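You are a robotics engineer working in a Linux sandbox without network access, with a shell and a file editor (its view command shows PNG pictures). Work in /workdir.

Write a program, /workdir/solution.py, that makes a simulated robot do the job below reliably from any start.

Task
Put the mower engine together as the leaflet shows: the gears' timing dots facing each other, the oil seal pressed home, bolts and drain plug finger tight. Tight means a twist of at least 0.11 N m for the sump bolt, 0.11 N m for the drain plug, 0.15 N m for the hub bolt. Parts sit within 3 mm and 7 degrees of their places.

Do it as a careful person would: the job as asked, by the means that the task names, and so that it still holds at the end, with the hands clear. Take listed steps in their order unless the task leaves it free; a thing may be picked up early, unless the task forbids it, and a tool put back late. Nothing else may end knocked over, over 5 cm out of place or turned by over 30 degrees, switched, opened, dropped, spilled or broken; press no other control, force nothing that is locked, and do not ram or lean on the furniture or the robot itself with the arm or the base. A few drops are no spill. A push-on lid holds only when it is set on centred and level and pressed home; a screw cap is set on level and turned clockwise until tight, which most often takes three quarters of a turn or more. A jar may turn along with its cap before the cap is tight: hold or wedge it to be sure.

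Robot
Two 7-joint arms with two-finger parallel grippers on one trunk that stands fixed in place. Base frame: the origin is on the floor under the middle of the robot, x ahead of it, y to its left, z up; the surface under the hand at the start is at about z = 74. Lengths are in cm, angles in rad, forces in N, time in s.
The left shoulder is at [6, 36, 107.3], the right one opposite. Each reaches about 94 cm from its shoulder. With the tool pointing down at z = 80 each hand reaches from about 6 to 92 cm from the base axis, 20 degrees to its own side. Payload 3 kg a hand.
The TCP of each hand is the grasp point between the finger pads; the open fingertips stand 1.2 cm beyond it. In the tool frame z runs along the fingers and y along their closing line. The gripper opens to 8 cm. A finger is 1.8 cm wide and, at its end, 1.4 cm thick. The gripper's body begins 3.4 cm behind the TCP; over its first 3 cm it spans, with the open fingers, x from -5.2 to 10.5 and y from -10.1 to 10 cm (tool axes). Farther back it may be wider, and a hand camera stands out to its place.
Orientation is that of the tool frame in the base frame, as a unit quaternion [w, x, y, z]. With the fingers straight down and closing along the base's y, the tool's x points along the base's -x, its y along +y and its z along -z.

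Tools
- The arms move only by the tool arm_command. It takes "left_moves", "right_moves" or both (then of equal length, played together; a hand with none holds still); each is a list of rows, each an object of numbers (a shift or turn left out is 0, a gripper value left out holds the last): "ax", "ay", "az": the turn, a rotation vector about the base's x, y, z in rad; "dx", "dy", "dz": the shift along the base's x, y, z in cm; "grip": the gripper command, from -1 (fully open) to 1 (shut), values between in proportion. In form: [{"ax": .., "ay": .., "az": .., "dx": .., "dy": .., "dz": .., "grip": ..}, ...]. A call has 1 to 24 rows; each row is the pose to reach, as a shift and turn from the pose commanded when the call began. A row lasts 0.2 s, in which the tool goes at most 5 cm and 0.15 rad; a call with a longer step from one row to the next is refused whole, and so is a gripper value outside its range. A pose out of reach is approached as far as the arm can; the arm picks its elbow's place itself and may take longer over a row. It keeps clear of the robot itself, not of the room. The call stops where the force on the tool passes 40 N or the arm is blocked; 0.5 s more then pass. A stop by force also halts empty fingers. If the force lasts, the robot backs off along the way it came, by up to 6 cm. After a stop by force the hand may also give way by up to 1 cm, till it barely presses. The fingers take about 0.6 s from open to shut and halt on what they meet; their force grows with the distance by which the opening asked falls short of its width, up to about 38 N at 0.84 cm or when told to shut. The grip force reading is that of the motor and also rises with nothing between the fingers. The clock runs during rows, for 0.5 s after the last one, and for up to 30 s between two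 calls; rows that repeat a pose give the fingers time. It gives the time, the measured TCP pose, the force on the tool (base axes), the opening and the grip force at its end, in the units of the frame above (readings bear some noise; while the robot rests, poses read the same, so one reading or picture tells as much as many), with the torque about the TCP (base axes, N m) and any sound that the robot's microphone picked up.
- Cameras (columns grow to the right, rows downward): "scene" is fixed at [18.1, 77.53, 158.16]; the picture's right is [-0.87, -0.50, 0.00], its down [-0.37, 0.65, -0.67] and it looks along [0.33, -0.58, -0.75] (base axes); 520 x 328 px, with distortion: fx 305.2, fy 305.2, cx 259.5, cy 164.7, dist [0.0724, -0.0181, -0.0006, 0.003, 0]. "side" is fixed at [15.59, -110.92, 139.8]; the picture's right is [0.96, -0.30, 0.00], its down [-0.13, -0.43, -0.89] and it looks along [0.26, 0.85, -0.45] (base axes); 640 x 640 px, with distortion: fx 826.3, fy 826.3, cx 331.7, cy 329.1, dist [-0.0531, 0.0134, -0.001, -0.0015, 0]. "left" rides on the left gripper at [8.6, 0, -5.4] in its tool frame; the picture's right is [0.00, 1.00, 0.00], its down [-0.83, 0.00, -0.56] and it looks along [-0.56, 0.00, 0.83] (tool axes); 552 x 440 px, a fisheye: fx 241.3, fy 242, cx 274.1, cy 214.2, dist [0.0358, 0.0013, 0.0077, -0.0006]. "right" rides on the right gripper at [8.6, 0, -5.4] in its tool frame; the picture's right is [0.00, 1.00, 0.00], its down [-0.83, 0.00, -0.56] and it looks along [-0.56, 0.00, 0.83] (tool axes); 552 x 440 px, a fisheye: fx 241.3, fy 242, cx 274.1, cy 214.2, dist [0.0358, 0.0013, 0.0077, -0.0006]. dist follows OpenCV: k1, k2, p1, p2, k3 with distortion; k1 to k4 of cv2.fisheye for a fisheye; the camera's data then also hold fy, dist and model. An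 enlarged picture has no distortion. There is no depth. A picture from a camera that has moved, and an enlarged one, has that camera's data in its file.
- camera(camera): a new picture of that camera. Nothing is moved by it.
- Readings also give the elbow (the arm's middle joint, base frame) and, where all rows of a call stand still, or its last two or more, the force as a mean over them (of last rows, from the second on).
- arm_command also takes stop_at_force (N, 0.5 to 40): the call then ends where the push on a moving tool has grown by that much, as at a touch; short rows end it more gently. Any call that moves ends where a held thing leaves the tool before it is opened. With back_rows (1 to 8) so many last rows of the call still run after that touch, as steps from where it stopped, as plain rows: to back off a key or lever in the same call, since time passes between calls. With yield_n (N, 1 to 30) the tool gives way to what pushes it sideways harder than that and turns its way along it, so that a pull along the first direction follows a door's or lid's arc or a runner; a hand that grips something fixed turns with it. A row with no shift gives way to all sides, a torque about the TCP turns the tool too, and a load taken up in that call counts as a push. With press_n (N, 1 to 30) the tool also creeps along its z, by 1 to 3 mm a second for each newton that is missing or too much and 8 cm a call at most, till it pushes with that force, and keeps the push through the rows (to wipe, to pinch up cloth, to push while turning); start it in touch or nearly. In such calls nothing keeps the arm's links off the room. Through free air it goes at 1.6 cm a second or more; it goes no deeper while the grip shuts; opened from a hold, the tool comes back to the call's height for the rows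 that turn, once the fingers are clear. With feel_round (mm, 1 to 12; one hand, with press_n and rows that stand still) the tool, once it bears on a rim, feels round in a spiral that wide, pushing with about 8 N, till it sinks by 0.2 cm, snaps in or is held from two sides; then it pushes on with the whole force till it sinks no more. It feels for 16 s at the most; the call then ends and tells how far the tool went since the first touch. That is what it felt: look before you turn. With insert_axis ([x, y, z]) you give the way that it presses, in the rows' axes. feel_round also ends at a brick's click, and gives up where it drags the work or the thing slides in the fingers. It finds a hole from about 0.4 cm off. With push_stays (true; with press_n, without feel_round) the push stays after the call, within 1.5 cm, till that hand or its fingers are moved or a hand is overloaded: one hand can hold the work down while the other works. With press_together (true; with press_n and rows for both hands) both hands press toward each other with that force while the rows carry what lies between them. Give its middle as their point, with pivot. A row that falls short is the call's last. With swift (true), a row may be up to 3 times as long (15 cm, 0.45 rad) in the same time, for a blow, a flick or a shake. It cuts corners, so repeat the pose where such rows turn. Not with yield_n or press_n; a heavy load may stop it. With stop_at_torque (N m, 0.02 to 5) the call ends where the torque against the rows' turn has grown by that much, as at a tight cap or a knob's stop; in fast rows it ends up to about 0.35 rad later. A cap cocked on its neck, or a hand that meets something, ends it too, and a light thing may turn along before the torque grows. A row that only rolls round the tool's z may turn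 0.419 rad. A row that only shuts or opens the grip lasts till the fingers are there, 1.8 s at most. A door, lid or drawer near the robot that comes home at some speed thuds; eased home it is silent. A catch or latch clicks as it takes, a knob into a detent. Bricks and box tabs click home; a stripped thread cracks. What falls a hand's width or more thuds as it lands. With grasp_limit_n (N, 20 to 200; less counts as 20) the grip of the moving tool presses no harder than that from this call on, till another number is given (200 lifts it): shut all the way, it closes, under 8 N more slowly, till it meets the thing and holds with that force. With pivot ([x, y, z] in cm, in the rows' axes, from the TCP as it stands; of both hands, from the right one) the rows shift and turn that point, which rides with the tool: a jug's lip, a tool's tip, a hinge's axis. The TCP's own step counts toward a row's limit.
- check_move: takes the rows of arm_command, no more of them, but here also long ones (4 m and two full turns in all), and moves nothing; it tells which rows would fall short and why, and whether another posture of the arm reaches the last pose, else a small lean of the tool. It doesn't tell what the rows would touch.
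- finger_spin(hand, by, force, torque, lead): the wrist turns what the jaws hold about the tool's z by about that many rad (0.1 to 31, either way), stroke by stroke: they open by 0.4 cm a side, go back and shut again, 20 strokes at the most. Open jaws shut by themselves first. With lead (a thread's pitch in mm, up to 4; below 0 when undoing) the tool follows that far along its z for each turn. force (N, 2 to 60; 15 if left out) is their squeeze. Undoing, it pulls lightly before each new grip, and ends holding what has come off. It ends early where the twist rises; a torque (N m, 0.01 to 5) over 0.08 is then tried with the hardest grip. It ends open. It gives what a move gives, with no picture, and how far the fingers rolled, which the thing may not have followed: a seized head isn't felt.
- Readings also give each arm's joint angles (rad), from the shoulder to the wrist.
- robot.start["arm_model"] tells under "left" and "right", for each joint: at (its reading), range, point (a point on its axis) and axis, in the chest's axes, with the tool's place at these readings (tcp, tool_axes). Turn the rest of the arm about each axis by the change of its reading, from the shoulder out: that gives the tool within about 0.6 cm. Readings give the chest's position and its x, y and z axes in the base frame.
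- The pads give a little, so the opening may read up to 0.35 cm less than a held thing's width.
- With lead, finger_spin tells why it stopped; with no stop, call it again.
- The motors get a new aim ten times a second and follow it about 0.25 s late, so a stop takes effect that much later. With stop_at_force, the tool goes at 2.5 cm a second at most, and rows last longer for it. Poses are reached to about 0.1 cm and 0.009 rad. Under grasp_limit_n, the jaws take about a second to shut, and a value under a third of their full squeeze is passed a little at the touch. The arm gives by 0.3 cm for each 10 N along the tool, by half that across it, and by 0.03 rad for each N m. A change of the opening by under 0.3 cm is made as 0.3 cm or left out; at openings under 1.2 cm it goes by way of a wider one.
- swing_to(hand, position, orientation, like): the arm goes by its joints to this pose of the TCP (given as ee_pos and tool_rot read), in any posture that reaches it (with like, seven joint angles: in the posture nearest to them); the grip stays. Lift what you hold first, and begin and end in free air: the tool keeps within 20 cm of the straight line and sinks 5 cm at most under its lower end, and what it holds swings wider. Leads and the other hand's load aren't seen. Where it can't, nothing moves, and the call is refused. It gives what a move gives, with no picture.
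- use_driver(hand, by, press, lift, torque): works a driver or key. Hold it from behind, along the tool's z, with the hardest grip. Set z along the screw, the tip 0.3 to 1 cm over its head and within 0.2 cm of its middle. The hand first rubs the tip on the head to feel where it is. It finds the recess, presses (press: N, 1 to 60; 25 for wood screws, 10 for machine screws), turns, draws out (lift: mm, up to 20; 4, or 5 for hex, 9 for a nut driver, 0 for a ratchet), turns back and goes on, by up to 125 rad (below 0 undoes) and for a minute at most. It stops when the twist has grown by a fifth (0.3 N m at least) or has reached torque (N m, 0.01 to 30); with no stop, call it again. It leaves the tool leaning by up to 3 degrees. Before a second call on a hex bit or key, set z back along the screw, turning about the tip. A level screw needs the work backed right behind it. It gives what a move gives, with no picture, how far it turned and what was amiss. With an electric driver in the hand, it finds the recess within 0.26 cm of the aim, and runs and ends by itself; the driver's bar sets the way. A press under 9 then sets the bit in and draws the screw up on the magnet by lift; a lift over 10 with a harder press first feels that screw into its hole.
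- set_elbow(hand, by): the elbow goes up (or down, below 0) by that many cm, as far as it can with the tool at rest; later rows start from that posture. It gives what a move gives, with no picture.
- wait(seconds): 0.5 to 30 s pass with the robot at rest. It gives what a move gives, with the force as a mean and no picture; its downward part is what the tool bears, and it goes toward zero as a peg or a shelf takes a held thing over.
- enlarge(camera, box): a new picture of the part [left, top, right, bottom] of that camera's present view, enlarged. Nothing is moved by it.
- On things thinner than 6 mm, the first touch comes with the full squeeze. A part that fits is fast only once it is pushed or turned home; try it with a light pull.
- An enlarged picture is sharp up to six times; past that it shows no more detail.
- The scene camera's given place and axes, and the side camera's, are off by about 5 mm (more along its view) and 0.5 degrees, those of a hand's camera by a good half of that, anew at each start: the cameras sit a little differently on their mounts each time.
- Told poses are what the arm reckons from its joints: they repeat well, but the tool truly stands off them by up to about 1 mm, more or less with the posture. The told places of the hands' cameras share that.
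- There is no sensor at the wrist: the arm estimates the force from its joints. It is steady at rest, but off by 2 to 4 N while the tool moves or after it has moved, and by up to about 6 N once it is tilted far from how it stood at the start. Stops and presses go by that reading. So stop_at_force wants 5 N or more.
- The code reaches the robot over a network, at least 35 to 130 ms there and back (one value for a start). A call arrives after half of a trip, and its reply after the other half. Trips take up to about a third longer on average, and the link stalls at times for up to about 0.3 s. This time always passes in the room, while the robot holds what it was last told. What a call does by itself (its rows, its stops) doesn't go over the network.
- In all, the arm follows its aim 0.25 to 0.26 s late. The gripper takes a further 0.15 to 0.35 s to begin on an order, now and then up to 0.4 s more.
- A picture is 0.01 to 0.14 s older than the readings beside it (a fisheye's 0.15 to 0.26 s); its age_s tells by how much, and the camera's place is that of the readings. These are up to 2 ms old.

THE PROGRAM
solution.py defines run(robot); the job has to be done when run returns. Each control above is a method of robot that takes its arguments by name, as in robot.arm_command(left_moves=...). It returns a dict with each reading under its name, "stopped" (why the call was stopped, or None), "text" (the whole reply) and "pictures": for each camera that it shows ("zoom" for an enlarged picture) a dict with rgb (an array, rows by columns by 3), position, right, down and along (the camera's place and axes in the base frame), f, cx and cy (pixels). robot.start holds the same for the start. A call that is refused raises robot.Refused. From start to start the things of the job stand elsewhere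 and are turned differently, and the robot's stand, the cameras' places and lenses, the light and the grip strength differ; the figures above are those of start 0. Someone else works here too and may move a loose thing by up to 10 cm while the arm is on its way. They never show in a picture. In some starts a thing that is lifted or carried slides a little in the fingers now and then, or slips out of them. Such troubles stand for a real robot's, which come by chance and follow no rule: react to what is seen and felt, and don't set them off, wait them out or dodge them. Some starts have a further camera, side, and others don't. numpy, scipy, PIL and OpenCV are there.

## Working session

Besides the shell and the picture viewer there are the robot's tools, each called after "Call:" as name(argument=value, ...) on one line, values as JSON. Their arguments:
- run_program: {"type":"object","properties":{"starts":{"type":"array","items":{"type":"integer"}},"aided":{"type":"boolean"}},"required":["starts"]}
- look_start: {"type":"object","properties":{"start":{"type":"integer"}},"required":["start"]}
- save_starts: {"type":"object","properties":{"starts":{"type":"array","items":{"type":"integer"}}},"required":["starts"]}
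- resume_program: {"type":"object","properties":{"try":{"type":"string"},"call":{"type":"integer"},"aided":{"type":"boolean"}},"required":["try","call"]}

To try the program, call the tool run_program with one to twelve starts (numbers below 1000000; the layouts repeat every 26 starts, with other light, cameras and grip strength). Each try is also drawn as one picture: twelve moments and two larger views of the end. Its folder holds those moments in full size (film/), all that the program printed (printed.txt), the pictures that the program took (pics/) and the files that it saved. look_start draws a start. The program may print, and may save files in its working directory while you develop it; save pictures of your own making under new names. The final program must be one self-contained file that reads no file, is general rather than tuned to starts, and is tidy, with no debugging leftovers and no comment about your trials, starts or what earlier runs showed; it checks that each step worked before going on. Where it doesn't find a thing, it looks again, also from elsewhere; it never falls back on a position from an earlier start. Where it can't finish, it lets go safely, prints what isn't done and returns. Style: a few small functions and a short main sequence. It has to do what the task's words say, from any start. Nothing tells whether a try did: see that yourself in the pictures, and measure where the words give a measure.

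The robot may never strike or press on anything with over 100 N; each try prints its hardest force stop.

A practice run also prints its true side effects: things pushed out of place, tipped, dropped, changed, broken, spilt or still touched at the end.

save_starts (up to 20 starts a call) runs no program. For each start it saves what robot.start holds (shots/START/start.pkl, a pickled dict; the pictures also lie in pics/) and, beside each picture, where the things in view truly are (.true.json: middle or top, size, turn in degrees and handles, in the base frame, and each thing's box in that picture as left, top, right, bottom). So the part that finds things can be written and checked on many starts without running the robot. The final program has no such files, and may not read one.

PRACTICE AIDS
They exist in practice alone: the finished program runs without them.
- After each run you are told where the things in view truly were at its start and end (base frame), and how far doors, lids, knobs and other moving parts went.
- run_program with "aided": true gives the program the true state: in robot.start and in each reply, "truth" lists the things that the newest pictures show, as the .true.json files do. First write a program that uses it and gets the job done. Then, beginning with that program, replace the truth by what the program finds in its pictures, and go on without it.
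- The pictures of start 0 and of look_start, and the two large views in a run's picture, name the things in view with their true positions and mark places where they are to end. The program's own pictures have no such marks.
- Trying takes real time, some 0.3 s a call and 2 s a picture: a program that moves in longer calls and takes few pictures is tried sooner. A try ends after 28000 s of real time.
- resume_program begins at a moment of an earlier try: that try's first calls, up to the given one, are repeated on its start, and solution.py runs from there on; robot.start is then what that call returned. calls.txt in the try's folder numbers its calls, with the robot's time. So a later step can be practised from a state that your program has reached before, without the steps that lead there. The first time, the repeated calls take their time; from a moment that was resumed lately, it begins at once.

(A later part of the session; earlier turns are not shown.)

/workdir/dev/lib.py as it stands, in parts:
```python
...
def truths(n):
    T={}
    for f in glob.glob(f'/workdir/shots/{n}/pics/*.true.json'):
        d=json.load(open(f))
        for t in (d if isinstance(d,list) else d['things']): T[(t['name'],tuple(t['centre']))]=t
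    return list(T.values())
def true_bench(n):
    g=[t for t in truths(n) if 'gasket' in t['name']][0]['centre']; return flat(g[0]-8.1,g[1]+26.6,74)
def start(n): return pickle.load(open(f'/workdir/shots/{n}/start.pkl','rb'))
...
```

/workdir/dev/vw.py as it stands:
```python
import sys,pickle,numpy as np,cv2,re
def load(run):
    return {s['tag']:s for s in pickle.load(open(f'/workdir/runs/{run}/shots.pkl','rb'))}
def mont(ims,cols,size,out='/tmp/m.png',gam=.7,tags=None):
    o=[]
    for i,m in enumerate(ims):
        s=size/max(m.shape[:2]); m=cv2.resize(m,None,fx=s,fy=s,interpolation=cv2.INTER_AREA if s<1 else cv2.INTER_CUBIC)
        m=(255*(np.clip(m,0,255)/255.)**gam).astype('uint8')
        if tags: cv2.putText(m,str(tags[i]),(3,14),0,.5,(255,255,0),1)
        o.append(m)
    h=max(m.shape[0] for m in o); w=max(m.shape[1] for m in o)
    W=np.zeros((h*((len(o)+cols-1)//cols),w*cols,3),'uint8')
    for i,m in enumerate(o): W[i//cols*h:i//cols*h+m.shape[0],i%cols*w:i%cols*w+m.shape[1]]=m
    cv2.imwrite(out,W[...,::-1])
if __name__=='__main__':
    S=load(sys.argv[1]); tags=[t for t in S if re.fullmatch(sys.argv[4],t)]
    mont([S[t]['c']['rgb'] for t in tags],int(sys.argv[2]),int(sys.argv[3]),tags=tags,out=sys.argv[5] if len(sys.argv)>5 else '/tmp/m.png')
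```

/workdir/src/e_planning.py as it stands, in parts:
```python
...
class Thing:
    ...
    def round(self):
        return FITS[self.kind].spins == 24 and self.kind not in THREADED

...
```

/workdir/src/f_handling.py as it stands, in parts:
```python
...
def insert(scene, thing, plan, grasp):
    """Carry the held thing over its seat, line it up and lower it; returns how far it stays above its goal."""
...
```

```bash
cd /workdir && cat src/f_handling.py; cat dev/prelude.py dev/guess0.py dev/x1.py dev/x2.py dev/x5.py dev/x6.py
```

```text
# ------------------------------------------------------------------------------------- handling

def rise(scene, hand):
    gap = scene.level + CRUISE - hand.tool[2, 3]
    if gap > 1:
        lifts = np.minimum([.4, 1, 2, 3.5, 6, *range(9, int(gap) + 8, 4)], gap)
        hand.send(np.outer(lifts[:np.argmax(lifts) + 1], [0, 0, 1, 0, 0, 0]))


def park(scene, hand):
    goal = pose((30, math.copysign(62, hand.arm.shoulder[1]), scene.level + CRUISE + 4)) @ DOWN
    if norm(goal[:3, 3] - hand.tool[:3, 3]) > 3:
        rise(scene, hand)
        hand.swing(goal, hand.arm.postures(goal[None])[0][0])


def fly(scene, hand, tool, joints):
    """Bring a hand to cruising height above a pose; the other hand makes room first."""
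    rise(scene, hand)
    for other in scene.hands:
        if other is not hand:
            park(scene, other)
    hand.swing(raised(tool, scene.level + CRUISE - tool[2, 3]), joints)


def lower(scene, hand, goal, opening=None, last=0.):
    """Down to a pose: briskly through free air, guarded near things and over the last stretch."""
    skin = hand_skin(round(hand.opening, 1))
    brisk = max(last, scene.level + 11 - goal[2, 3], lift_needed(scene.blocks(), spread(goal[None], skin), skin[:, 3] + 2)[0])
    if hand.tool[2, 3] > goal[2, 3] + brisk + 1:
        hand.move(raised(goal, brisk), stride=4, grip=opening)
    elif opening:
        hand.grip(opening)
    if norm(goal[:3, 3] - hand.tool[:3, 3]) > .15 and hand.creep(goal) > .3:
        raise Trouble('the hand met something on its way down')


def locate(scene, thing, views, span=1., sweep=None):
    """Fit a resting thing to the pictures, within span of where it was thought to be."""
    model, screens, centre = thing.model, scene.screens(thing), (0, 0, thing.model.height / 2)
    sweep = sweep or min(.3, span / model.radius / 4 * (1 + 2 * thing.lying))
    angles = np.linspace(-sweep, sweep, max(7, int(sweep / .05))) if thing.lying or not thing.round else [0]
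    frames = [turned(thing.frame, angle * Z, carry(thing.frame, centre)) for angle in angles]
    steps = np.linspace(-span, span, 21)
    frame = likeliest(model, views, frames, grid(steps, steps, [0]), span / 10, screens, .03 / span)
    if thing.kind in THREADED:
        frame = likeliest(model, views, thing.rolls(frame), grid(*[steps[9:12]] * 2, [0]), span / 10, screens)
    spin, reach = .08 * (not thing.round), max(.12, span / 6)
    if thing.lying:
        axes, middle = laid(frame)[:3, [2, 1, 0]], carry(frame, centre)
        rest = flat(0, 0, scene.floor(middle), heading(frame[:3, 2])) @ model.on_side @ inv(laid(frame)) @ frame
        rest = shifted(rest, (middle - carry(rest, centre)) * [1, 1, 0])
        frame, share = refine(model, views, frame, (.2, .2, .15, spin, .05, .05), reach, screens, axes, centre)
        rest, other = refine(model, views, rest, (.2, .2, .01, spin, 0, .05), reach + .1, screens, axes, centre)
        frame, share = laid(rest if other > share - .08 else frame), max(share, other)
    else:
        frame, share = refine(model, views, frame, (.2, .2, .05, 0, 0, spin), reach, screens)
    if share < .35:
        raise Trouble(f'the {thing.kind} is not where it was')
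    thing.frame = frame


def pick(scene, thing, plan):
    hand, views = plan.hand, []
    fly(scene, hand, thing.frame @ plan.grasp, plan.fetch_joints)
    for height, opening, span in ((11, 8, 1.2), (3.5, None, .3)):
        lower(scene, hand, raised(thing.frame @ plan.grasp, height), opening)
        views.append(hand.look(thing.corners(span + .4)))
        locate(scene, thing, views, span)
    hand.grip(plan.opening)
    if hand.creep(thing.frame @ plan.grasp, stride=.5) > .25:
        raise Trouble(f'the fingers did not get down round the {thing.kind}')
    soft = thing.kind == 'seal'
    hand.grip(2.1 if soft else 0, grasp_limit_n=20 if thing.kind == 'gasket' else 200)
    if hand.opening < .4 or plan.width and not plan.width - .45 - 2 * soft < hand.opening < plan.width + .35:
        raise Trouble(f'the fingers missed the {thing.kind}')
    grasp = inv(thing.frame) @ hand.tool
    scene.things.remove(thing)
    return grasp


def ferry(scene, hand, thing, grasp, goal, joints):
    """Carry the held thing to above a tool pose, as low as the things on the way allow."""
    start, end = hand.reading('joint angles'), hand.arm.solve(goal[None], joints[None])[0][0]
    legs = math.ceil(max(norm(goal[:3, 3] - hand.tool[:3, 3]) / 9, abs(end - start).max() / .5))
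    postures = np.linspace(start, end, 6 * legs + 1)
    tools = hand.arm.forward(postures)[0]
    tools[0], tools[-1] = hand.aim, goal
    tools[:-1, 2, 3] = hand.aim[2, 3]
    points = np.r_[hand_skin(round(hand.opening, 1))[:, :3], carry(inv(grasp), thing.model.skin(.8))]
    balls = hand.arm.balls(hand.arm.solve(tools, postures)[0])
    lifts = np.maximum(lift_needed(scene.blocks(), spread(tools, points), np.full(len(points), 1.8)),
                       lift_needed(scene.blocks(), balls, np.full(balls.shape[1], 6.)))
    heights = np.maximum.accumulate(tools[:, 2, 3] + lifts)[[*range(6, len(tools), 6), -1]]
    tools = raised(tools[::6], heights - tools[::6, 2, 3])
    postures = hand.arm.solve(tools, postures[::6])[0]
    if not (hand.move(tools[0], stride=1) and all(map(hand.swing, tools[1:], postures[1:]))):
        raise Trouble(f'the {thing.kind} slipped out')


def regard(scene, hand, thing, grasp):
    """Look at the held thing; returns the tool's true pose in the thing's frame."""
    across = unit(grasp[:, 1] * [1, 1, 0, 0])
    squash = np.eye(4) - np.outer(across, across) * (thing.kind == 'seal') * (1 - (hand.opening + .05) / FITS['seal'].width)
    thing.frame, model = hand.tool @ inv(grasp) @ squash, thing.model
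    view, screens, centre = hand.look(thing.corners(.8)), scene.screens(), grasp[:3, 3]
    views = [view.reddened() if thing.kind == 'gasket' else view]
    side, up = hand.tool[:3, 1], thing.frame[:3, 2]
    axes, spin = np.c_[unit(np.cross(side, up)), side, up], .06 * (not thing.round)

    def fitted(frame, tilt, handicap):
        slack = (.15, .06, .1, .4 * tilt, tilt, spin)
        frame, share = refine(model, views, frame, slack, .15 + model.radius * tilt, screens, axes, centre)
        return share - handicap, frame

    shifts = grid(np.linspace(-.3, .3, 7), np.linspace(-.15, .15, 5), (-.1, 0, .1)) @ axes.T
    near = likeliest(model, views, thing.rolls(thing.frame), shifts, .1, screens, .2)
    fits = [fitted(near, 0, 0), fitted(near, .06, .06)]
    if max(fit[0] for fit in fits) < .7:
        turns = grid([0], np.linspace(-.3, .3, 9), np.linspace(-.18, .18, 9) if model.radius > 5 else [0]) @ axes.T
        frames = [turned(frame, vector, hand.tool[:3, 3]) for vector in turns for frame in thing.rolls(thing.frame)]
        shifts = grid(np.linspace(-.6, .6, 9), [0], np.linspace(-1.2, .3, 11)) @ axes.T
        fits.append(fitted(likeliest(model, views, frames, shifts, .15 + model.radius / 50, screens), .06, .1))
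    share, frame = max(fits, key=lambda fit: fit[0])
    thing.frame = frame @ inv(squash)
    if share < .35:
        raise Trouble(f'the {thing.kind} is not seen in the hand')
    return inv(thing.frame) @ hand.tool


def sight_case(scene, hand, near, held=()):
    """How far from its known place this hand sees the engine, round a point."""
    views = [hand.look(), hand.look(near + 4 * grid((-1, 1), (-1, 1), (0,)))]
    target = next((thing for thing in scene.things if thing.kind == 'cover' and thing.seated), scene.case)
    screens = scene.screens(target) + [(thing.model, thing.frame) for thing in held]
    shifts = grid(*[np.linspace(-.4, .4, 11)] * 2, (-.12, 0, .12))
    frame = likeliest(target.model, views, [target.frame], shifts, .08, screens, .1)
    frame, share = refine(target.model, views, frame, (.1, .1, .06, 0, 0, 0), .12, screens)
    return (frame[:3, 3] - target.place) * (share > .3)


def insert(scene, thing, plan, grasp):
    """Carry the held thing over its seat, line it up and lower it; returns how far it stays above its goal."""
    hand, fit = plan.hand, FITS[thing.kind]
    depth = max(0, scene.level + fit.mouth - plan.seat[2, 3])
    goal = plan.seat @ grasp
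    ferry(scene, hand, thing, grasp, raised(goal, depth + .8), plan.seat_joints)
    for nudge in .12 * np.array([0 * X, 0 * X, X, -X, Y, -Y]):
        lower(scene, hand, raised(goal, depth + .8), last=2)
        grasp = regard(scene, hand, thing, grasp)
        mouth = (*plan.seat[:2, 3], scene.level + min(fit.mouth, 11))
        seat = turned(plan.seat, rotation_between(plan.seat, thing.frame)[2] * (fit.spins in (6, 24)) * Z, plan.seat[:3, 3])
        goal = shifted(seat, sight_case(scene, hand, mouth, [thing]) + nudge) @ grasp
        hand.move(raised(goal, depth + .4), stride=.5)
        left = hand.creep(goal, 10, .25)
        if left < max(.15, min(.5, depth - .5)):
            return left
    raise Trouble(f'the {thing.kind} does not go in')


def shift(scene, thing, plan):
    """Set a thing down at a handier place."""
    hand, grasp = plan.hand, pick(scene, thing, plan)
    ferry(scene, hand, thing, grasp, raised(plan.seat @ grasp, 2), plan.seat_joints)
    lower(scene, hand, raised(plan.seat @ grasp, 1.5))
    hand.creep(raised(plan.seat @ grasp, .1), stride=.4)
    hand.grip(hand.opening + 1.5)
    thing.frame = plan.seat
    scene.things.append(thing)


# ===================================================================================== DEV ONLY
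import pickle, time, os, sys, traceback
np.set_printoptions(precision=3, suppress=True, linewidth=200)
def _show(T): return f'{T[:3,3]-_S["origin"]} yaw {np.degrees(heading(T[:3,0])):.1f} axis {T[:3,2]}'
_S = dict(origin=np.zeros(3), n=0, k=0, fits=[], verbose=True)
class Logged:
    def __init__(s, robot, start=None):
        s._r, s.Refused, s.start = robot, robot.Refused, start or robot.start
    def __getattr__(s, name):
        f = getattr(s._r, name)
        def call(**kw):
            try: r = f(**kw)
            except s.Refused as e:
                print('   REFUSED', name, {k: v for k, v in kw.items() if not k.endswith('moves')}, e); raise
            _S['n'] += 1; _S['last'] = r
            if name in ('enlarge', 'camera'):
                if r.get('truth'): _S['truth'] = r['truth']
                for p in r['pictures'].values(): p['call'] = _S['n']
                return r
            h = kw.get('hand') or ('left' if 'left_moves' in kw else 'right')
            notes = [l for l in r['text'].split('\n') if not l.startswith(('left_', 'right_', 't:', 'chest', 'stops so')) and 'joints allow' not in l]
            if name == 'check_move': print('   check', notes); return r
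            if _S['verbose'] or notes:
                R = Rotation.from_quat(np.roll(r[h + '_tool_rot'], -1)).as_matrix()
                rows = kw.get(h + '_moves'); opt = {k: v for k, v in kw.items() if not k.endswith('moves') and k not in ('hand', 'position', 'orientation', 'like')}
                ask = '' if not rows else f'{len(rows)}x' + str([round(rows[-1].get(k, 0), 2) for k in ('dx', 'dy', 'dz', 'ax', 'ay', 'az')]) + (f' g{4-4*rows[-1]["grip"]:.1f}' if 'grip' in rows[-1] else '')
                jd = f' dq {np.abs(np.array(kw["like"])-r[h+"_joint angles"]).max():.2f} q {r[h+"_joint angles"]}' if 'like' in kw else ''
                print(f'   {_S["n"]} t{r["t"]:.0f} {name[:5]} {h[0]} {ask} {opt or ""} -> {np.round(np.array(r[h+"_ee_pos"])-_S["origin"],2).tolist()} side {np.degrees(heading(R[:,0])):.0f} tilt {np.degrees(np.arccos(min(1,-R[2,2]))):.1f} F{r[h+"_wrist_force"]} M{r[h+"_ft_torque"]} o{r[h+"_opening"]} g{r[h+"_grasp_force"]}{jd}', *[n[:260] for n in notes])
            return r
        return call
def _name(model):
    return next((k for k, m in MODELS.items() if m is model), 'case' if model is CASE else 'other')
def _overlay(view, model, T, screens):
    im = np.ascontiguousarray((255 * (view.rgb / 255.) ** .7).astype('u1'))
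    P, n, _ = view.model_edges(model, T, screens)
    if len(P):
        px = view.pixels(P); sc = view.scale(T[:3, 3]); off, ok = view.match(px, n, max(2, .05 * sc))
        for u, o, f in zip(px, off, ok):
            cv2.circle(im, (int(u[0] * 16), int(u[1] * 16)), 14, (0, 255, 0) if f and abs(o) < max(1, .025 * sc) else (255, 0, 255), -1, cv2.LINE_AA, 4)
    return im
_refine = refine
def refine(model, views, frame, slack, reach=.3, screens=(), *a, **k):
    T, share = _refine(model, views, frame, slack, reach, screens, *a, **k)
    if _S.get('quiet'): return T, share
    _S['k'] += 1; tag = f'fit_{_S["n"]:04d}_{_S["k"]:03d}_{_name(model).replace(" ", "")}'
    print(f'  {tag} share {share:.2f} at {_show(T)} moved {T[:3,3]-frame[:3,3]} turned {np.degrees(rotation_between(frame,T))}')
    cv2.imwrite(tag + '.jpg', _overlay(views[-1], model, T, screens)[..., ::-1], [1, 85])
    return T, share
_look = Hand.look
def _logged_look(s, *a, **k):
    v = _look(s, *a, **k)
    with open('views.pkl', 'ab') as f: pickle.dump(dict(call=_S['n'], hand=s.name, tool=s.tool, opening=s.opening, mount=s.mount.copy(), lens={k: x for k, x in v.lens.items() if k != 'rgb'}), f)
    return v
Hand.look = _logged_look
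def truth(robot, *names):
    r = robot.camera(camera='scene')
    seen = {(t['name'], tuple(t['centre'])): t for t in (r.get('truth') or [])}
    print('  TRUTH', [(t['name'], np.round(np.array(t['centre']) - _S['origin'], 2).tolist(), t['yaw'] + 90, t['tilt']) for t in seen.values() if any(n in t['name'] for n in names)])
def checkpoint(scene, **extra):
    things = [(t.kind, t.frame, t.seated, None if t.kind in MODELS or t.kind in ('case', 'racks') else [(p.circles, p.low, p.high) for p in t.model.prisms]) for t in scene.things]
    pickle.dump(dict(n=_S['n'], bench=scene.bench, things=things, mounts=[h.mount for h in scene.hands], extra=extra), open(f'state_{_S["n"]:04d}.pkl', 'wb'))
    print('CHECKPOINT', _S['n'], extra)
def restore(robot, path, layout):
    st = pickle.load(open(path, 'rb')); _S['n'] = st['n']
    robot = Logged(robot, pickle.load(open(f'/workdir/shots/{layout}/start.pkl', 'rb')))
    readings = dict(robot.start); hands = [Hand(robot, n, readings) for n in ('left', 'right')]
    for h, m in zip(hands, st['mounts']): h.mount = m
    scene = Scene(hands, st['bench']); _S['origin'] = st['bench'][:3, 3]
    for kind, frame, seated, prisms in st['things'][2:]:
        t = Thing(kind, frame, prisms and Model([Prism(*p) for p in prisms])); t.seated = seated; scene.things.append(t)
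    hands[0].call('wait', seconds=.5)
    for h in hands: h.aim = h.tool
    return robot, scene, st['extra']
def guess0(hands,B=None):
    sc=Scene(hands,flat(52.98,2.76,73.96) if B is None else B); z=sc.level
    def add(k,x,y,h=0,yaw=-90): sc.things.append(Thing(k,flat(x,y,z+h,rad(yaw+90))))
    add('crank gear',74.43,35.13,0,-44); add('camshaft',45.16,25.63,0,4); add('governor gear',70.9,15.2,0,104); add('spool',64.6,13.25)
    add('strainer',42.7,-25.3); add('washer',39.5,-18.5,1.4); add('dowel',38.4,-10.7); add('dowel',75.2,-19.3)
    add('gasket',62.7,-26.17,1.2); add('cover',47.37,42.68,0,-100.3); add('pulley',73.2,25); add('hub',55.8,26.7); add('seal',70.29,-2.47)
    add('drain plug',47.1,-34.6,3.55)
    def bolt(k,c,yaw,tilt,half):
        T=flat(*c,rad(yaw))@pose(axes=turn(rad(tilt)*Y)); sc.things.append(Thing(k,T@pose((0,0,-half))))
    for c,yaw in BOLTS0: bolt('sump bolt',c,yaw,83,2.58)
    bolt('hub bolt',(49.7,12.4,z+1.0),162.9,80,0)
    leaf=Model([box(24+k,50,-24,24,0,2.2*k+2.2) for k in range(12)])
    sc.things.append(Thing('leaflet',sc.bench,leaf))
    return sc
BOLTS0=[((40.7,-7.6,74.62),-63),((35.9,-24.2,74.62),6),((35.1,-35.5,74.62),-121),((38.5,-2.5,74.62),165)]
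def vantage(scene, hand, point, side, back, height=CRUISE):
    """camera `back` cm from above the point towards `side`, looking at it"""
    tool = flat(*point[:2], scene.level + height, side + math.pi) @ pose((8.6 - back, 0, 0)) @ DOWN
    return tool
def calibrate0(scene):
    for hand in scene.hands:
        views = []
        mid = carry(scene.bench, (-1, 2, 8))
        for side, back, h in ((180, 16, 34), (90, 12, 26), (-90, 12, 26), (180, 3, 26)):
            tool = vantage(scene, hand, mid, rad(side), back, h)
            j, s = hand.arm.postures(tool[None]); print('vantage', side, s)
            if not np.isfinite(s[0]): continue
            fly(scene, hand, tool, j[0]); hand.move(tool)
            views.append(hand.look(mid + 10.5 * grid((-1, 1), (-1, 1), (0,))))
        T, share = refine(CASE, views, scene.bench, (.5, .5, .3, 0, 0, .005, .3, .3, .3, .006, .006, .006), .8)
        hand.mount = views[0].mount; print(hand.name, 'mount', hand.mount, T[:3, 3])
        hand.seen = T
    T = flat(*np.mean([h.seen[:3, 3] for h in scene.hands], 0))
    return T
def install0(robot, scene, kind, k=0, yaw=0., name=None):
    fit = FITS[kind]; seat = scene.bench @ flat(*fit.seats[k], yaw)
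    print('=====', kind)
    plans = [(scene.plan(t, seat), t) for t in scene.things if t.kind == kind and not t.seated]
    plan, thing = min((p for p in plans if p[0]), key=lambda p: p[0].cost)
    hand = plan.hand
    print('  plan', plan.cost, hand.name, 'drop', plan.seat[2, 3] - seat[2, 3])
    grasp = pick(scene, thing, plan)
    goal = bring(scene, thing, plan, grasp); truth(robot, name or kind)
    left = hand.creep(goal, 10, .25); print('  left', left); truth(robot, name or kind)
    hand.grip(fit.width + .7); hand.move(raised(hand.tool, 2), stride=.5); truth(robot, name or kind)
    thing.frame = raised(plan.seat, seat[2, 3] - plan.seat[2, 3]); thing.seated = True; scene.things.append(thing)
    v = hand.look(thing.corners(1))
    refine(thing.model, [v], thing.frame, (.05, .05, .5, 0, 0, .05 * (fit.spins < 24)), .4, scene.screens(thing))
    return hand, thing, goal
def press0(robot, scene, hand, thing, name):
    top = carry(thing.frame, (0, 0, thing.model.height))
    tool = pose(top + 1.2 * Z, turn(heading(hand.tool[:3, 0]) * Z + math.pi * Z)) @ DOWN
    hand.move(raised(hand.tool, 1.5)); hand.move(raised(tool, 3), grip=0); hand.grip(0)
    hand.creep(raised(tool, -.3), 8, .2); truth(robot, name)
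    for f in (10, 20, 30):
        hand.send(np.zeros((8, 6)), press_n=f); truth(robot, name)
    hand.move(raised(hand.tool, -.8), stride=.1); truth(robot, name)
    hand.move(raised(hand.tool, 3)); hand.grip(4)
    v = hand.look(thing.corners(1))
    refine(thing.model, [v], thing.frame, (.02, .02, .5, 0, 0, 0), .4, scene.screens(thing))
def run(robot):
    robot = Logged(robot); readings = dict(robot.start)
    hands = [Hand(robot, n, readings) for n in ('left', 'right')]
    scene = guess0(hands); _S['origin'] = scene.bench[:3, 3]
    B = calibrate0(scene); scene = guess0(hands, B); _S['origin'] = B[:3, 3]
    checkpoint(scene)
    for kind, k, name in (('crank gear', 0, None), ('camshaft', 0, None), ('strainer', 0, None), ('governor gear', 0, None), ('washer', 0, None), ('spool', 0, None), ('dowel', 0, None), ('dowel', 1, None), ('gasket', 0, None), ('cover', 0, None)):
        try:
            hand, thing, goal = install0(robot, scene, kind, k, rad(3.9) * (kind == 'governor gear'))
            if kind in ('strainer', 'dowel'): press0(robot, scene, hand, thing, kind)
            rise(scene, hand)
        except (Trouble, robot.Refused) as e:
            print('TROUBLE', e); break
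        checkpoint(scene, done=kind)
def start0(robot, scene, kind, k=0, yaw=0.):
    fit = FITS[kind]; seat = scene.bench @ flat(*fit.seats[k], yaw)
    print('=====', kind)
    plans = [(scene.plan(t, seat), t) for t in scene.things if t.kind == kind and not t.seated]
    plan, thing = min((p for p in plans if p[0]), key=lambda p: p[0].cost)
    print('  plan', plan.cost, plan.hand.name, 'drop', plan.seat[2, 3] - seat[2, 3])
    grasp = pick(scene, thing, plan)
    goal = bring(scene, thing, plan, grasp); truth(robot, kind)
    return plan.hand, thing, goal, raised(plan.seat, seat[2, 3] - plan.seat[2, 3])
def end0(robot, scene, hand, thing, seat):
    hand.grip(FITS[thing.kind].width + .7); hand.move(raised(hand.tool, 2), stride=.5); truth(robot, thing.kind)
    thing.frame = seat; thing.seated = True; scene.things.append(thing)
    v = hand.look(thing.corners(1))
    if thing.kind == 'gasket': v = v.reddened()
    big = .02 * (thing.model.radius > 5)
    refine(thing.model, [v], thing.frame, (.05, .05, .5, big, big, .05 * (FITS[thing.kind].spins < 24)), .7, scene.screens(thing))
    rise(scene, hand); checkpoint(scene, done=thing.kind)
def fix_bolts(scene):
    g = guess0(scene.hands, scene.bench)
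    scene.things = [t for t in scene.things if 'bolt' not in t.kind] + [t for t in g.things if 'bolt' in t.kind]
def spin(hand, **kw):
    hand.note_aim(hand.tool, hand.call('finger_spin', hand=hand.name, **kw)); hand.aim = hand.tool
def relook(scene, hand, thing, span=2.):
    views = [hand.look(thing.corners(span + 2))]
    locate(scene, thing, views, span, math.pi); locate(scene, thing, views, .4)
def insert0(robot, scene, thing, k):
    seat = scene.bench @ flat(*FITS[thing.kind].seats[k]); plan = scene.plan(thing, seat)
    if not plan:
        plan = scene.plan_shift(thing, seat); print('shift', plan.cost, plan.hand.name, plan.opening, _show(plan.seat))
        shift(scene, thing, plan); plan.hand.move(raised(plan.hand.tool, 9)); relook(scene, plan.hand, thing)
        plan = scene.plan(thing, seat)
    hand = plan.hand
    print('plan', plan.cost, hand.name, plan.width, plan.seat[2, 3] - seat[2, 3])
    grasp = pick(scene, thing, plan)
    print('left', insert(scene, thing, plan, grasp)); truth(robot, thing.kind)
    hand.grip(2 * thing.model.radius + .8); truth(robot, thing.kind); hand.move(raised(hand.tool, 2.5), stride=.5)
    thing.frame = seat; thing.seated = True; scene.things.append(thing)
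    v = [hand.look(thing.corners(1))]
    T = likeliest(thing.model, v, thing.rolls(seat), grid(*[np.linspace(-.3, .3, 5)] * 2, np.linspace(-.3, .3, 3)), .15, scene.screens(thing))
    refine(thing.model, v, T, (.1, .1, .2, 0, 0, .1), .2, scene.screens(thing))
    rise(scene, hand); checkpoint(scene)
def screw0(robot, scene, thing, count, angle=120, pitch=.125, torque=.25):
    fit = FITS[thing.kind]
    hand, tool, joints = scene.plan_upright(thing.place + fit.tips * Z, fit.width + 1.1, rad(angle - 10))
    fly(scene, hand, tool, joints); lower(scene, hand, raised(tool, 2.5), fit.width + 1.2)
    tool = shifted(tool, sight_case(scene, hand, thing.place + 3 * Z))
    hand.creep(tool, stride=.5); truth(robot, thing.kind); stops = 0
    for k in range(count):
        stop = hand.stroke(raised(tool, -min(k * pitch * angle / 360, .72)), fit.width + 1., rad(angle), torque)
        if stop or k % 6 == 0: truth(robot, thing.kind)
        stops += stop
        if stops > 3: break
    hand.grip(fit.width + 1.2); hand.move(raised(hand.tool, 2.5)); see0(scene, hand, thing, .9); rise(scene, hand); checkpoint(scene)
def see0(scene, hand, thing, span=.5):
    v = [hand.look(thing.corners(1.5))]
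    T = likeliest(thing.model, v, thing.rolls(thing.frame), grid(*[np.linspace(-.1, .1, 3)] * 2, np.linspace(-span, span, 13)), .1, scene.screens(thing))
    thing.frame[2, 3] = refine(thing.model, v, T, (.05, .05, .2, 0, 0, .1), .15, scene.screens(thing))[0][2, 3]
def put0(robot, scene, kind):
    print('=====', kind)
    thing = next(t for t in scene.things if t.kind == kind and not t.seated)
    seat = scene.bench @ flat(*FITS[kind].seats[0]); plan = scene.plan(thing, seat); hand = plan.hand
    print('plan', plan.cost, hand.name, plan.width, plan.seat[2, 3] - seat[2, 3])
    grasp = pick(scene, thing, plan)
    print('left', insert(scene, thing, plan, grasp)); truth(robot, kind)
    hand.grip(FITS[kind].width + .9); truth(robot, kind); hand.move(raised(hand.tool, 2.5), stride=.5)
    thing.frame = raised(seat, -4.7 * (kind == 'seal')); thing.seated = True; scene.things.append(thing)
    see0(scene, hand, thing, .8); rise(scene, hand); checkpoint(scene)
    return thing
def seal0(robot, scene, seal):
    hand, tool, joints = scene.plan_upright(carry(scene.bench, (0, 0, 14.8)), 2.9)
    fly(scene, hand, tool, joints); lower(scene, hand, raised(tool, 4.5), 4)
    tool = shifted(tool, sight_case(scene, hand, seal.place))
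    hand.grip(2.65); hand.creep(raised(tool, -1.3), 10, .25); truth(robot, 'seal')
    for f in (15, 30):
        hand.send(np.zeros((10, 6)), press_n=f); truth(robot, 'seal')
    hand.send(np.zeros((5, 6)), press_n=2); hand.move(raised(hand.tool, 5), stride=.7); hand.grip(6); truth(robot, 'seal')
    see0(scene, hand, seal, .8); rise(scene, hand); checkpoint(scene)
def run(robot):
    robot, scene, _ = restore(robot, '/workdir/runs/026_start0/state_0621.pkl', 0)
    try:
        seal = put0(robot, scene, 'seal')
        seal0(robot, scene, seal)
        put0(robot, scene, 'pulley'); put0(robot, scene, 'hub')
    except (Trouble, robot.Refused) as e:
        print('TROUBLE', e)
```

```bash
cd /workdir && ls runs/032_start0 | head -50; ls runs/032_start0/film runs/032_start0/pics | head -80; cat dev/lib.py dev/shape.py dev/build.py dev/fits.py; ls shots/0 shots/0/pics
```

```text
calls.txt
film
film.png
fit_0625_001_seal.jpg
fit_0628_002_seal.jpg
fit_0637_003_seal.jpg
fit_0637_004_seal.jpg
fit_0639_005_cover.jpg
fit_0646_006_seal.jpg
fit_0652_007_cover.jpg
fit_0665_008_seal.jpg
fit_0670_009_pulley.jpg
fit_0673_010_pulley.jpg
fit_0686_011_pulley.jpg
fit_0686_012_pulley.jpg
fit_0688_013_cover.jpg
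fit_0696_014_pulley.jpg
fit_0700_015_hub.jpg
fit_0703_016_hub.jpg
fit_0713_017_hub.jpg
fit_0713_018_hub.jpg
fit_0715_019_cover.jpg
fit_0722_020_hub.jpg
pics
printed.txt
solution.py
state_0647.pkl
state_0666.pkl
state_0697.pkl
state_0723.pkl
views.pkl
runs/032_start0/film:
00_1050s.png
01_1082s.png
02_1083s.png
03_1101s.png
04_1104s.png
05_1106s.png
06_1112s.png
07_1158s.png
08_1159s.png
09_1197s.png
10_1198s.png
11_1203s.png

runs/032_start0/pics:
691_zoom.json
691_zoom.png
694_zoom.json
694_zoom.png
703_zoom.json
703_zoom.png
704_right.json
704_right.png
705_zoom.json
705_zoom.png
708_scene.json
708_scene.png
710_scene.json
710_scene.png
712_zoom.json
712_zoom.png
717_right.json
717_right.png
718_zoom.json
718_zoom.png
722_scene.json
722_scene.png
724_scene.json
724_scene.png
726_scene.json
726_scene.png
730_scene.json
730_scene.png
731_zoom.json
731_zoom.png
736_zoom.json
736_zoom.png
739_zoom.json
739_zoom.png
752_zoom.json
752_zoom.png
753_left.json
753_left.png
754_zoom.json
754_zoom.png
758_scene.json
758_scene.png
760_scene.json
760_scene.png
762_zoom.json
762_zoom.png
766_zoom.json
766_zoom.png
769_zoom.json
769_zoom.png
779_zoom.json
779_zoom.png
780_left.json
780_left.png
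781_zoom.json
781_zoom.png
784_scene.json
784_scene.png
786_scene.json
786_scene.png
788_zoom.json
788_zoom.png
"""dev: load all src modules into one namespace + drawing helpers"""
import sys,glob,pickle,re,time
sys.path.insert(0,'/workdir/dev')
for f in sorted(glob.glob('/workdir/src/[a-y]_*.py')):
    exec(compile(open(f).read(),f,'exec'),globals())
from vw import load,mont
np.set_printoptions(precision=3,suppress=True,linewidth=170)
def qpose(s): q=s['q']; return pose(s['p'],Rotation.from_quat([q[1],q[2],q[3],q[0]]).as_matrix())
def overlay(view,items,screens=(),crop=None,size=None):
    im=view.rgb.copy()
    allp=[]
    k=1 if crop is None else 2
    im=cv2.resize(im,None,fx=k,fy=k,interpolation=cv2.INTER_CUBIC)
    for model,T in items:
        P,n,_=view.model_edges(model,T,screens)
        if not len(P): continue
        px=view.pixels(P); off,ok=view.match(px,n,max(2,.05*view.scale(T[:3,3]))); allp.append(px)
        for u,o,f in zip(px,off,ok):
            u=(u+.5)*k-.5
            cv2.circle(im,(int(u[0]*16),int(u[1]*16)),12,(0,255,0) if f and abs(o)<max(1,.025*view.scale(T[:3,3])) else (255,0,255),-1,cv2.LINE_AA,4)
    if crop is not None and allp:
        p=np.concatenate(allp)*k; c=(p.min(0)+p.max(0))/2; h=(p.max(0)-p.min(0)).max()/2*crop+10
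        im=cv2.getRectSubPix(im,(int(2*h),int(2*h)),tuple(map(float,c)))
    return im
def show(T): return f'{T[:3,3]} yaw {np.degrees(heading(T[:3,0])):.2f} axis {T[:3,2]}'
import json
def truths(n):
    T={}
    for f in glob.glob(f'/workdir/shots/{n}/pics/*.true.json'):
        d=json.load(open(f))
        for t in (d if isinstance(d,list) else d['things']): T[(t['name'],tuple(t['centre']))]=t
    return list(T.values())
def true_bench(n):
    g=[t for t in truths(n) if 'gasket' in t['name']][0]['centre']; return flat(g[0]-8.1,g[1]+26.6,74)
def start(n): return pickle.load(open(f'/workdir/shots/{n}/start.pkl','rb'))
import os
def run_views(run, mounts=None):
    """call number -> View of each look of a run"""
    d=glob.glob(f'/workdir/runs/{run}*')[0]; logs=[]
    with open(d+'/views.pkl','rb') as f:
        while True:
            try: logs.append(pickle.load(f))
            except EOFError: break
    pics=[(p,json.load(open(p[:-4]+'.json'))) for p in sorted(glob.glob(d+'/pics/*.png'),key=lambda p:int(p.split('/')[-1].split('_')[0])) if re.search('zoom|left|right',p.split('/')[-1])]
    out={}
    for l in logs[::-1]:
        while pics:
            p,j=pics.pop()
            if np.allclose(j['position'],l['lens']['position'],atol=.02) and abs(j['f']-l['lens']['f'])<.5: break
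        else: raise KeyError(l['call'])
        v=View({**l['lens'],'rgb':np.ascontiguousarray(cv2.imread(p)[...,::-1])},l['mount'],[(Model(HAND_BODY+fingers(l['opening'])),l['tool'])])
        v.tool,v.hand,v.call=l['tool'],l['hand'],l['call']; out[l['call']]=v
    return dict(sorted(out.items()))
def state(run,n): return pickle.load(open(glob.glob(f'/workdir/runs/{run}*')[0]+f'/state_{n:04d}.pkl','rb'))
from lib import *
from scipy.spatial import cKDTree
def views(run,rx,h=None):
    S=load(run); out=[]
    for t,s in S.items():
        if re.fullmatch(rx,t):
            v=View(s['c'],np.load(f'/tmp/cal_{s["h"]}.npy')[:6]); v.tag=t; v.tool=qpose(s); v.open=s['open']; out.append(v)
    return out
def bench(h): return np.load(f'/tmp/cal_{h}.npy')[6:].reshape(4,4)
def shapefit(build,p0,V,T,slack,reach=(.3,.2,.12,.08,.05,.05),screens=(),fixed=()):
    """build(dict)->Model; fits the dict's numbers and the pose together"""
    keys=[k for k in p0 if k not in fixed]; p=dict(p0); slack=np.array(slack,float); fr=np.flatnonzero(slack)
    for R in reach:
        M=build(p); rows=[]
        for v in V:
            P,n,_=v.model_edges(M,T,screens)
            if len(P)<3: continue
            px=v.pixels(P); sc=v.scale(T[:3,3]); w=max(2,R*sc); off,ok=v.match(px,n,w)
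            rows.append((v,P[ok],n[ok],px[ok],off[ok],.3*w))
        J=[]
        for k in keys:
            M2=build({**p,k:p[k]+.02}); col=[]
            for v,P,n,px,off,s in rows:
                P2=v.model_edges(M2,T,screens)[0]
                if not len(P) or not len(P2): col.append(np.zeros(len(P))); continue
                d,i=cKDTree(P2).query(P)
                col.append(np.where(d<.08,((v.pixels(P2[i])-px)*n).sum(1),0)/.02/s)
            J.append(np.concatenate(col))
        for k in fr:
            e=np.zeros(6); e[k]=1e-3; T2=shifted(turned(T,e[3:],T[:3,3]),e[:3])
            J.append(np.concatenate([((v.pixels(carry(T2@inv(T),P))-px)*n).sum(1)/1e-3/s for v,P,n,px,off,s in rows]))
        J=np.array(J).T; r=-np.concatenate([o/s for *_,o,s in rows]); d=np.zeros(J.shape[1])
        pri=np.diag(np.r_[np.full(len(keys),1/.1**2),1/slack[fr]**2])
        for _ in range(8):
            w=1/(1+(r+J@d)**2)**1.5; H=(J.T*w)@J+pri; d=-np.linalg.solve(H,(J.T*w)@r)
        for k,x in zip(keys,d): p[k]+=x
        e=np.zeros(6); e[fr]=d[len(keys):]; T=shifted(turned(T,e[3:],T[:3,3]),e[:3])
    sd=np.sqrt(np.diag(np.linalg.inv(H)))
    print({k:round(float(p[k]),3) for k in p},'weak:',[k for k,s in zip(keys,sd) if s>.015],show(T))
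    return p,T
def ortho(v,B,x0,x1,y0,y1,z,k=16,lines=5):
    xs=np.arange(x1,x0,-1/k); ys=np.arange(y1,y0,-1/k)
    P=np.stack([*np.meshgrid(xs,ys,indexing='ij'),np.full((len(xs),len(ys)),z)],-1)
    im=cv2.remap(v.rgb,v.pixels(carry(B,P)).astype('f4'),None,cv2.INTER_CUBIC)
    if lines:
        for x in range(int(np.ceil(x0/lines))*lines,int(x1),lines): r=int((x1-x)*k); im[r,::3]=255; cv2.putText(im,str(x),(2,r-2),0,.45,(255,255,0),1)
        for y in range(int(np.ceil(y0/lines))*lines,int(y1),lines): c=int((y1-y)*k); im[::3,c]=255; cv2.putText(im,str(y),(c+2,12),0,.45,(255,255,0),1)
    return im
"""build.py [experiment.py ...]: solution.py = src (+ prelude + experiment files)"""
import sys,glob
s=''.join(open(f).read() for f in sorted(glob.glob('/workdir/src/[a-z]_*.py')))
if len(sys.argv)>1: s+=open('/workdir/dev/prelude.py').read()+''.join('\n'+open('/workdir/dev/'+f).read() for f in sys.argv[1:])
compile(s,'solution.py','exec'); open('/workdir/solution.py','w').write(s); print(len(s.split('\n')),'lines')
import sys,glob,re,cv2
sys.path.insert(0,'/workdir/dev')
from vw import mont
d=glob.glob(f'/workdir/runs/{sys.argv[1]}*')[0]
fs=[f for f in sorted(glob.glob(d+'/*.jpg')) if re.search(sys.argv[4],f.split('/')[-1])]
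print(len(fs))
mont([cv2.imread(f)[...,::-1] for f in fs[:24]],int(sys.argv[2]),int(sys.argv[3]),gam=1,tags=[f.split('/')[-1][4:-4] for f in fs])
shots/0:
pics
start.pkl

shots/0/pics:
000_left.json
000_left.png
000_left.true.json
000_right.json
000_right.png
000_right.true.json
000_scene.json
000_scene.png
000_scene.true.json
000_side.json
000_side.png
000_side.true.json
```

View /workdir/runs/032_start0/film.png

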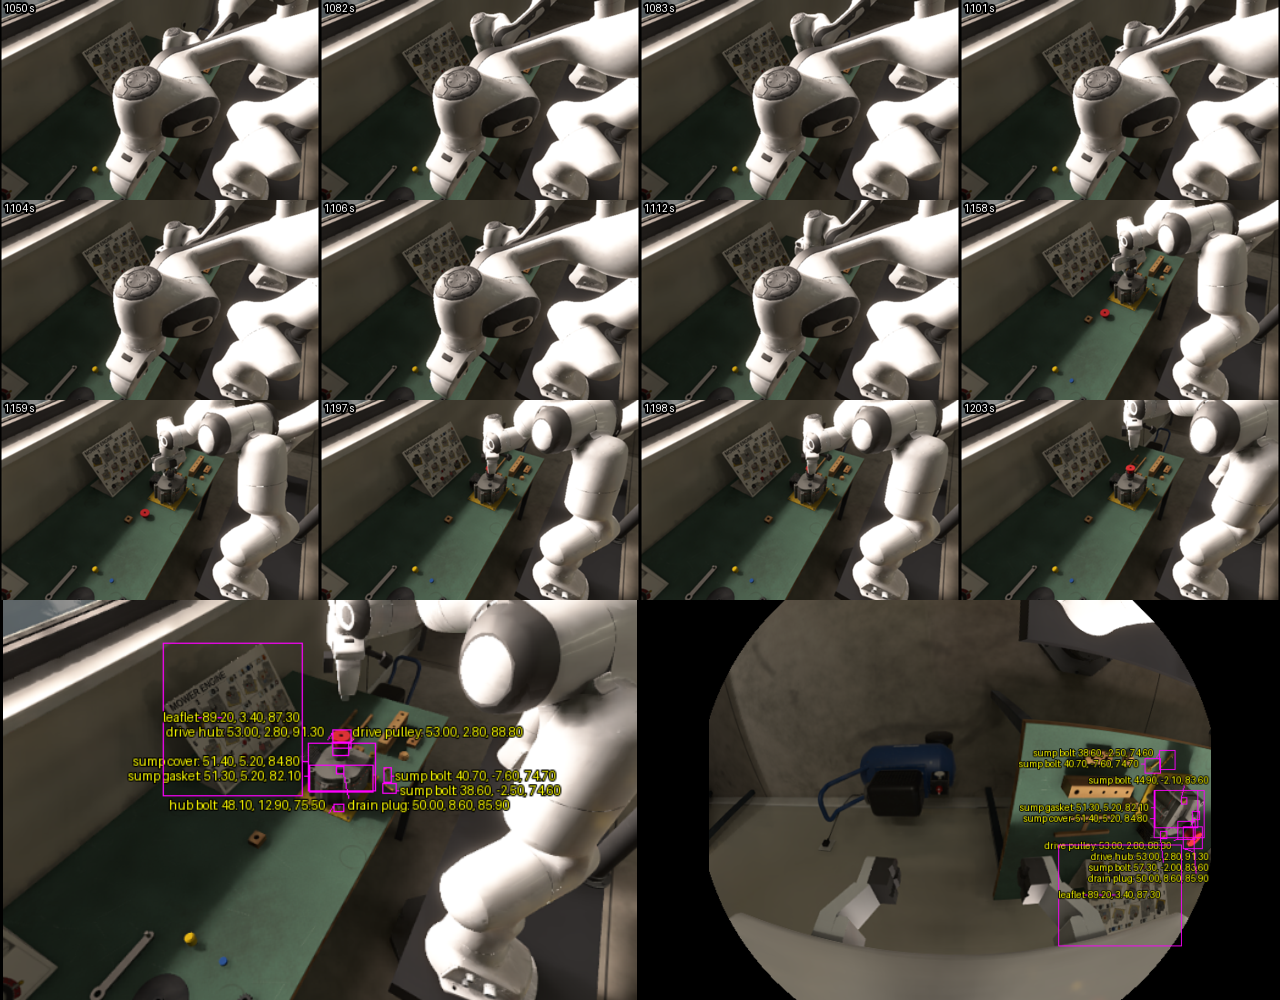

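View /workdir/runs/032_start0/fit_0665_008_seal.jpg

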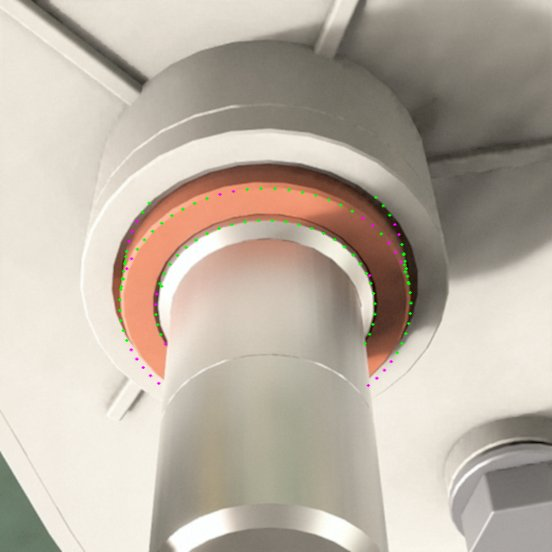

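```bash
cd /workdir
grep -h "heard" runs/*/printed.txt | sed -E 's/.*(heard[^(]*).*/\1/' | sort | uniq -c; grep -l "heard" runs/*/printed.txt; cat > /tmp/a.py <<'E'
import sys; sys.path.insert(0,'/workdir/dev')
from lib import *
for n in range(13):
    s=start(n); print(n,s['left_ee_pos'],s['right_ee_pos'],s['left_tool_rot'],s['chest position'],list(s['pictures']),true_bench(n)[:2,3], s['pictures']['left']['rgb'].shape, round(s['pictures']['left']['f']), s['pictures']['left'].get('model'), s['left_opening'])
print([k for k in s])
for n in range(13):
    B=true_bench(n); print(n,[(t['name'][:4],np.round(np.array(t['centre'])-B[:3,3],1).tolist(),t['yaw'],t['tilt']) for t in truths(n) if 'bolt' in t['name']])
E
python3 /tmp/a.py
```

```text
      1 heard: snap
      1 heard: thud
      1 heard: thud stopped 
      1 heard: thud']
runs/010_start0/printed.txt
runs/011_start0/printed.txt
runs/020_start0/printed.txt
runs/032_start0/printed.txt
0 [61.08, 18.92, 110.09] [49.42, -19.69, 110.58] [0.0, 0.0, 1.0, 0.0] [-0.01, -0.01, 107.3] ['scene', 'right', 'left', 'side'] [53.   2.8] (440, 552, 3) 241 fisheye 7.99
1 [52.02, 10.07, 108.27] [39.73, -32.68, 111.72] [0.001, 0.0, 1.0, 0.0] [0.0, -0.01, 107.31] ['scene', 'right', 'left', 'side'] [ 53.  -17.2] (440, 552, 3) 241 fisheye 8.0
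2 [47.62, 25.75, 114.82] [53.34, -16.24, 112.95] [0.0, -0.001, 1.0, -0.001] [0.02, -0.0, 107.29] ['scene', 'right', 'left', 'side'] [58.   7.8] (440, 552, 3) 241 fisheye 8.0
3 [54.37, 27.28, 109.56] [50.08, -15.14, 112.28] [0.0, 0.0, 1.0, 0.0] [-0.01, -0.01, 107.3] ['scene', 'right', 'left', 'side'] [58.  17.8] (440, 552, 3) 241 fisheye 8.0
4 [40.57, 6.08, 109.71] [57.98, -36.53, 107.58] [0.0, 0.0, 1.0, 0.0] [0.0, -0.01, 107.3] ['scene', 'right', 'left', 'side'] [43.  -7.2] (440, 552, 3) 241 fisheye 8.0
5 [59.22, 30.87, 109.34] [66.94, -14.21, 106.15] [0.001, 0.001, 1.0, 0.0] [0.0, 0.01, 107.31] ['scene', 'right', 'left', 'side'] [48.  17.8] (440, 552, 3) 241 fisheye 8.02
6 [55.02, 12.6, 112.38] [53.41, -31.29, 107.19] [0.0, 0.0, 1.0, 0.0] [-0.01, -0.0, 107.3] ['scene', 'right', 'left', 'side'] [68.  -7.2] (440, 552, 3) 241 fisheye 8.01
7 [41.84, 57.85, 107.87] [55.53, -37.6, 111.32] [0.0, 0.001, 1.0, 0.0] [-0.01, -0.0, 107.3] ['scene', 'right', 'left', 'side'] [68.  -7.2] (440, 552, 3) 241 fisheye 8.0
8 [59.83, 22.77, 116.22] [51.6, -29.12, 111.64] [-0.001, 0.001, 1.0, -0.001] [0.02, -0.0, 107.31] ['scene', 'right', 'left', 'side'] [58.  -2.2] (440, 552, 3) 241 fisheye 8.02
9 [54.65, 26.79, 107.2] [57.06, -28.28, 116.8] [0.0, 0.0, 1.0, 0.0] [-0.01, -0.01, 107.29] ['scene', 'right', 'left', 'side'] [58.   7.8] (440, 552, 3) 241 fisheye 7.99
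10 [48.37, -3.56, 112.95] [34.91, -42.75, 112.99] [0.001, 0.0, 1.0, -0.001] [0.02, -0.01, 107.31] ['scene', 'right', 'left', 'side'] [ 58.  -22.2] (440, 552, 3) 241 fisheye 8.01
11 [50.58, 27.29, 113.79] [53.88, -19.63, 110.45] [0.0, 0.0, 1.0, -0.001] [0.01, -0.01, 107.31] ['scene', 'right', 'left', 'side'] [53.   2.8] (440, 552, 3) 241 fisheye 8.0
12 [64.92, 22.05, 115.83] [54.3, -25.91, 114.11] [0.002, 0.001, 1.0, 0.001] [0.0, -0.01, 107.3] ['scene', 'right', 'left', 'side'] [63.   2.8] (440, 552, 3) 241 fisheye 8.0
['stopped', 'text', 't', 'left_ee_pos', 'left_tool_rot', 'left_wrist_force', 'left_ft_torque', 'left_opening', 'left_grasp_force', 'left_joint angles', 'left_elbow', 'right_ee_pos', 'right_tool_rot', 'right_wrist_force', 'right_ft_torque', 'right_opening', 'right_grasp_force', 'right_joint angles', 'right_elbow', 'chest position', 'chest axes', 'pictures', 'arm_model']
0 [('sump', [-17.1, -27.0, 0.6], -108.0, 83), ('sump', [-17.9, -38.3, 0.6], -31.0, 83), ('sump', [-12.3, -10.4, 0.7], 27.0, 83)]
1 [('sump', [-13.2, -5.6, 0.7], -154.0, 83), ('sump', [-6.8, -42.4, 0.6], -152.0, 83), ('sump', [1.8, -39.1, 0.6], -49.0, 83)]
2 [('sump', [-4.5, -13.0, 0.6], -175.0, 83), ('sump', [15.6, 5.6, 1.0], -63.0, 96), ('sump', [-7.8, -17.5, 0.6], 120.0, 83)]
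3 [('sump', [-5.1, -12.4, 0.6], -51.0, 83), ('sump', [-15.4, -0.7, 0.6], -154.0, 83), ('sump', [-10.2, -11.1, 0.7], 119.0, 83)]
4 [('sump', [-8.6, -16.9, 0.6], -105.0, 83), ('sump', [-10.4, -39.3, 0.6], -157.0, 83), ('sump', [9.9, -9.5, 0.6], 108.0, 83)]
5 [('sump', [19.8, -9.1, 0.7], -70.0, 84), ('sump', [12.3, -10.8, 0.6], -151.0, 83), ('sump', [-11.4, -43.4, 0.7], 115.0, 83)]
6 [('sump', [-0.7, -43.4, 0.6], -126.0, 83), ('sump', [-10.1, -32.7, 0.6], -178.0, 83), ('sump', [-14.9, -8.0, 0.6], 74.0, 83)]
7 [('sump', [-14.1, 4.1, 0.7], -112.0, 83), ('sump', [18.3, -20.2, 0.7], 136.0, 83), ('sump', [-12.5, -6.0, 0.6], -119.0, 83)]
8 [('sump', [0.6, -42.8, 0.6], -18.0, 83), ('sump', [-6.3, -41.6, 0.6], -99.0, 83), ('sump', [-15.5, -10.5, 0.6], -170.0, 83)]
9 [('sump', [-13.1, -10.1, 0.6], 176.0, 83), ('sump', [-9.1, -42.0, 0.6], 174.0, 83), ('sump', [5.4, -39.0, 1.2], -91.0, 100)]
10 [('sump', [-16.9, -2.8, 0.6], -119.0, 83), ('sump', [-6.9, -17.0, 0.6], -83.0, 83), ('sump', [11.6, -11.3, 0.6], 38.0, 83)]
11 [('sump', [-15.3, -43.3, 0.6], -175.0, 83), ('sump', [-10.9, 9.5, 1.0], 108.0, 75), ('sump', [-10.1, -12.5, 0.6], -38.0, 83)]
12 [('sump', [-14.6, -13.6, 0.6], 85.0, 83), ('sump', [14.6, -11.1, 0.7], -32.0, 83), ('sump', [-16.1, -43.5, 0.6], -153.0, 83)]
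```

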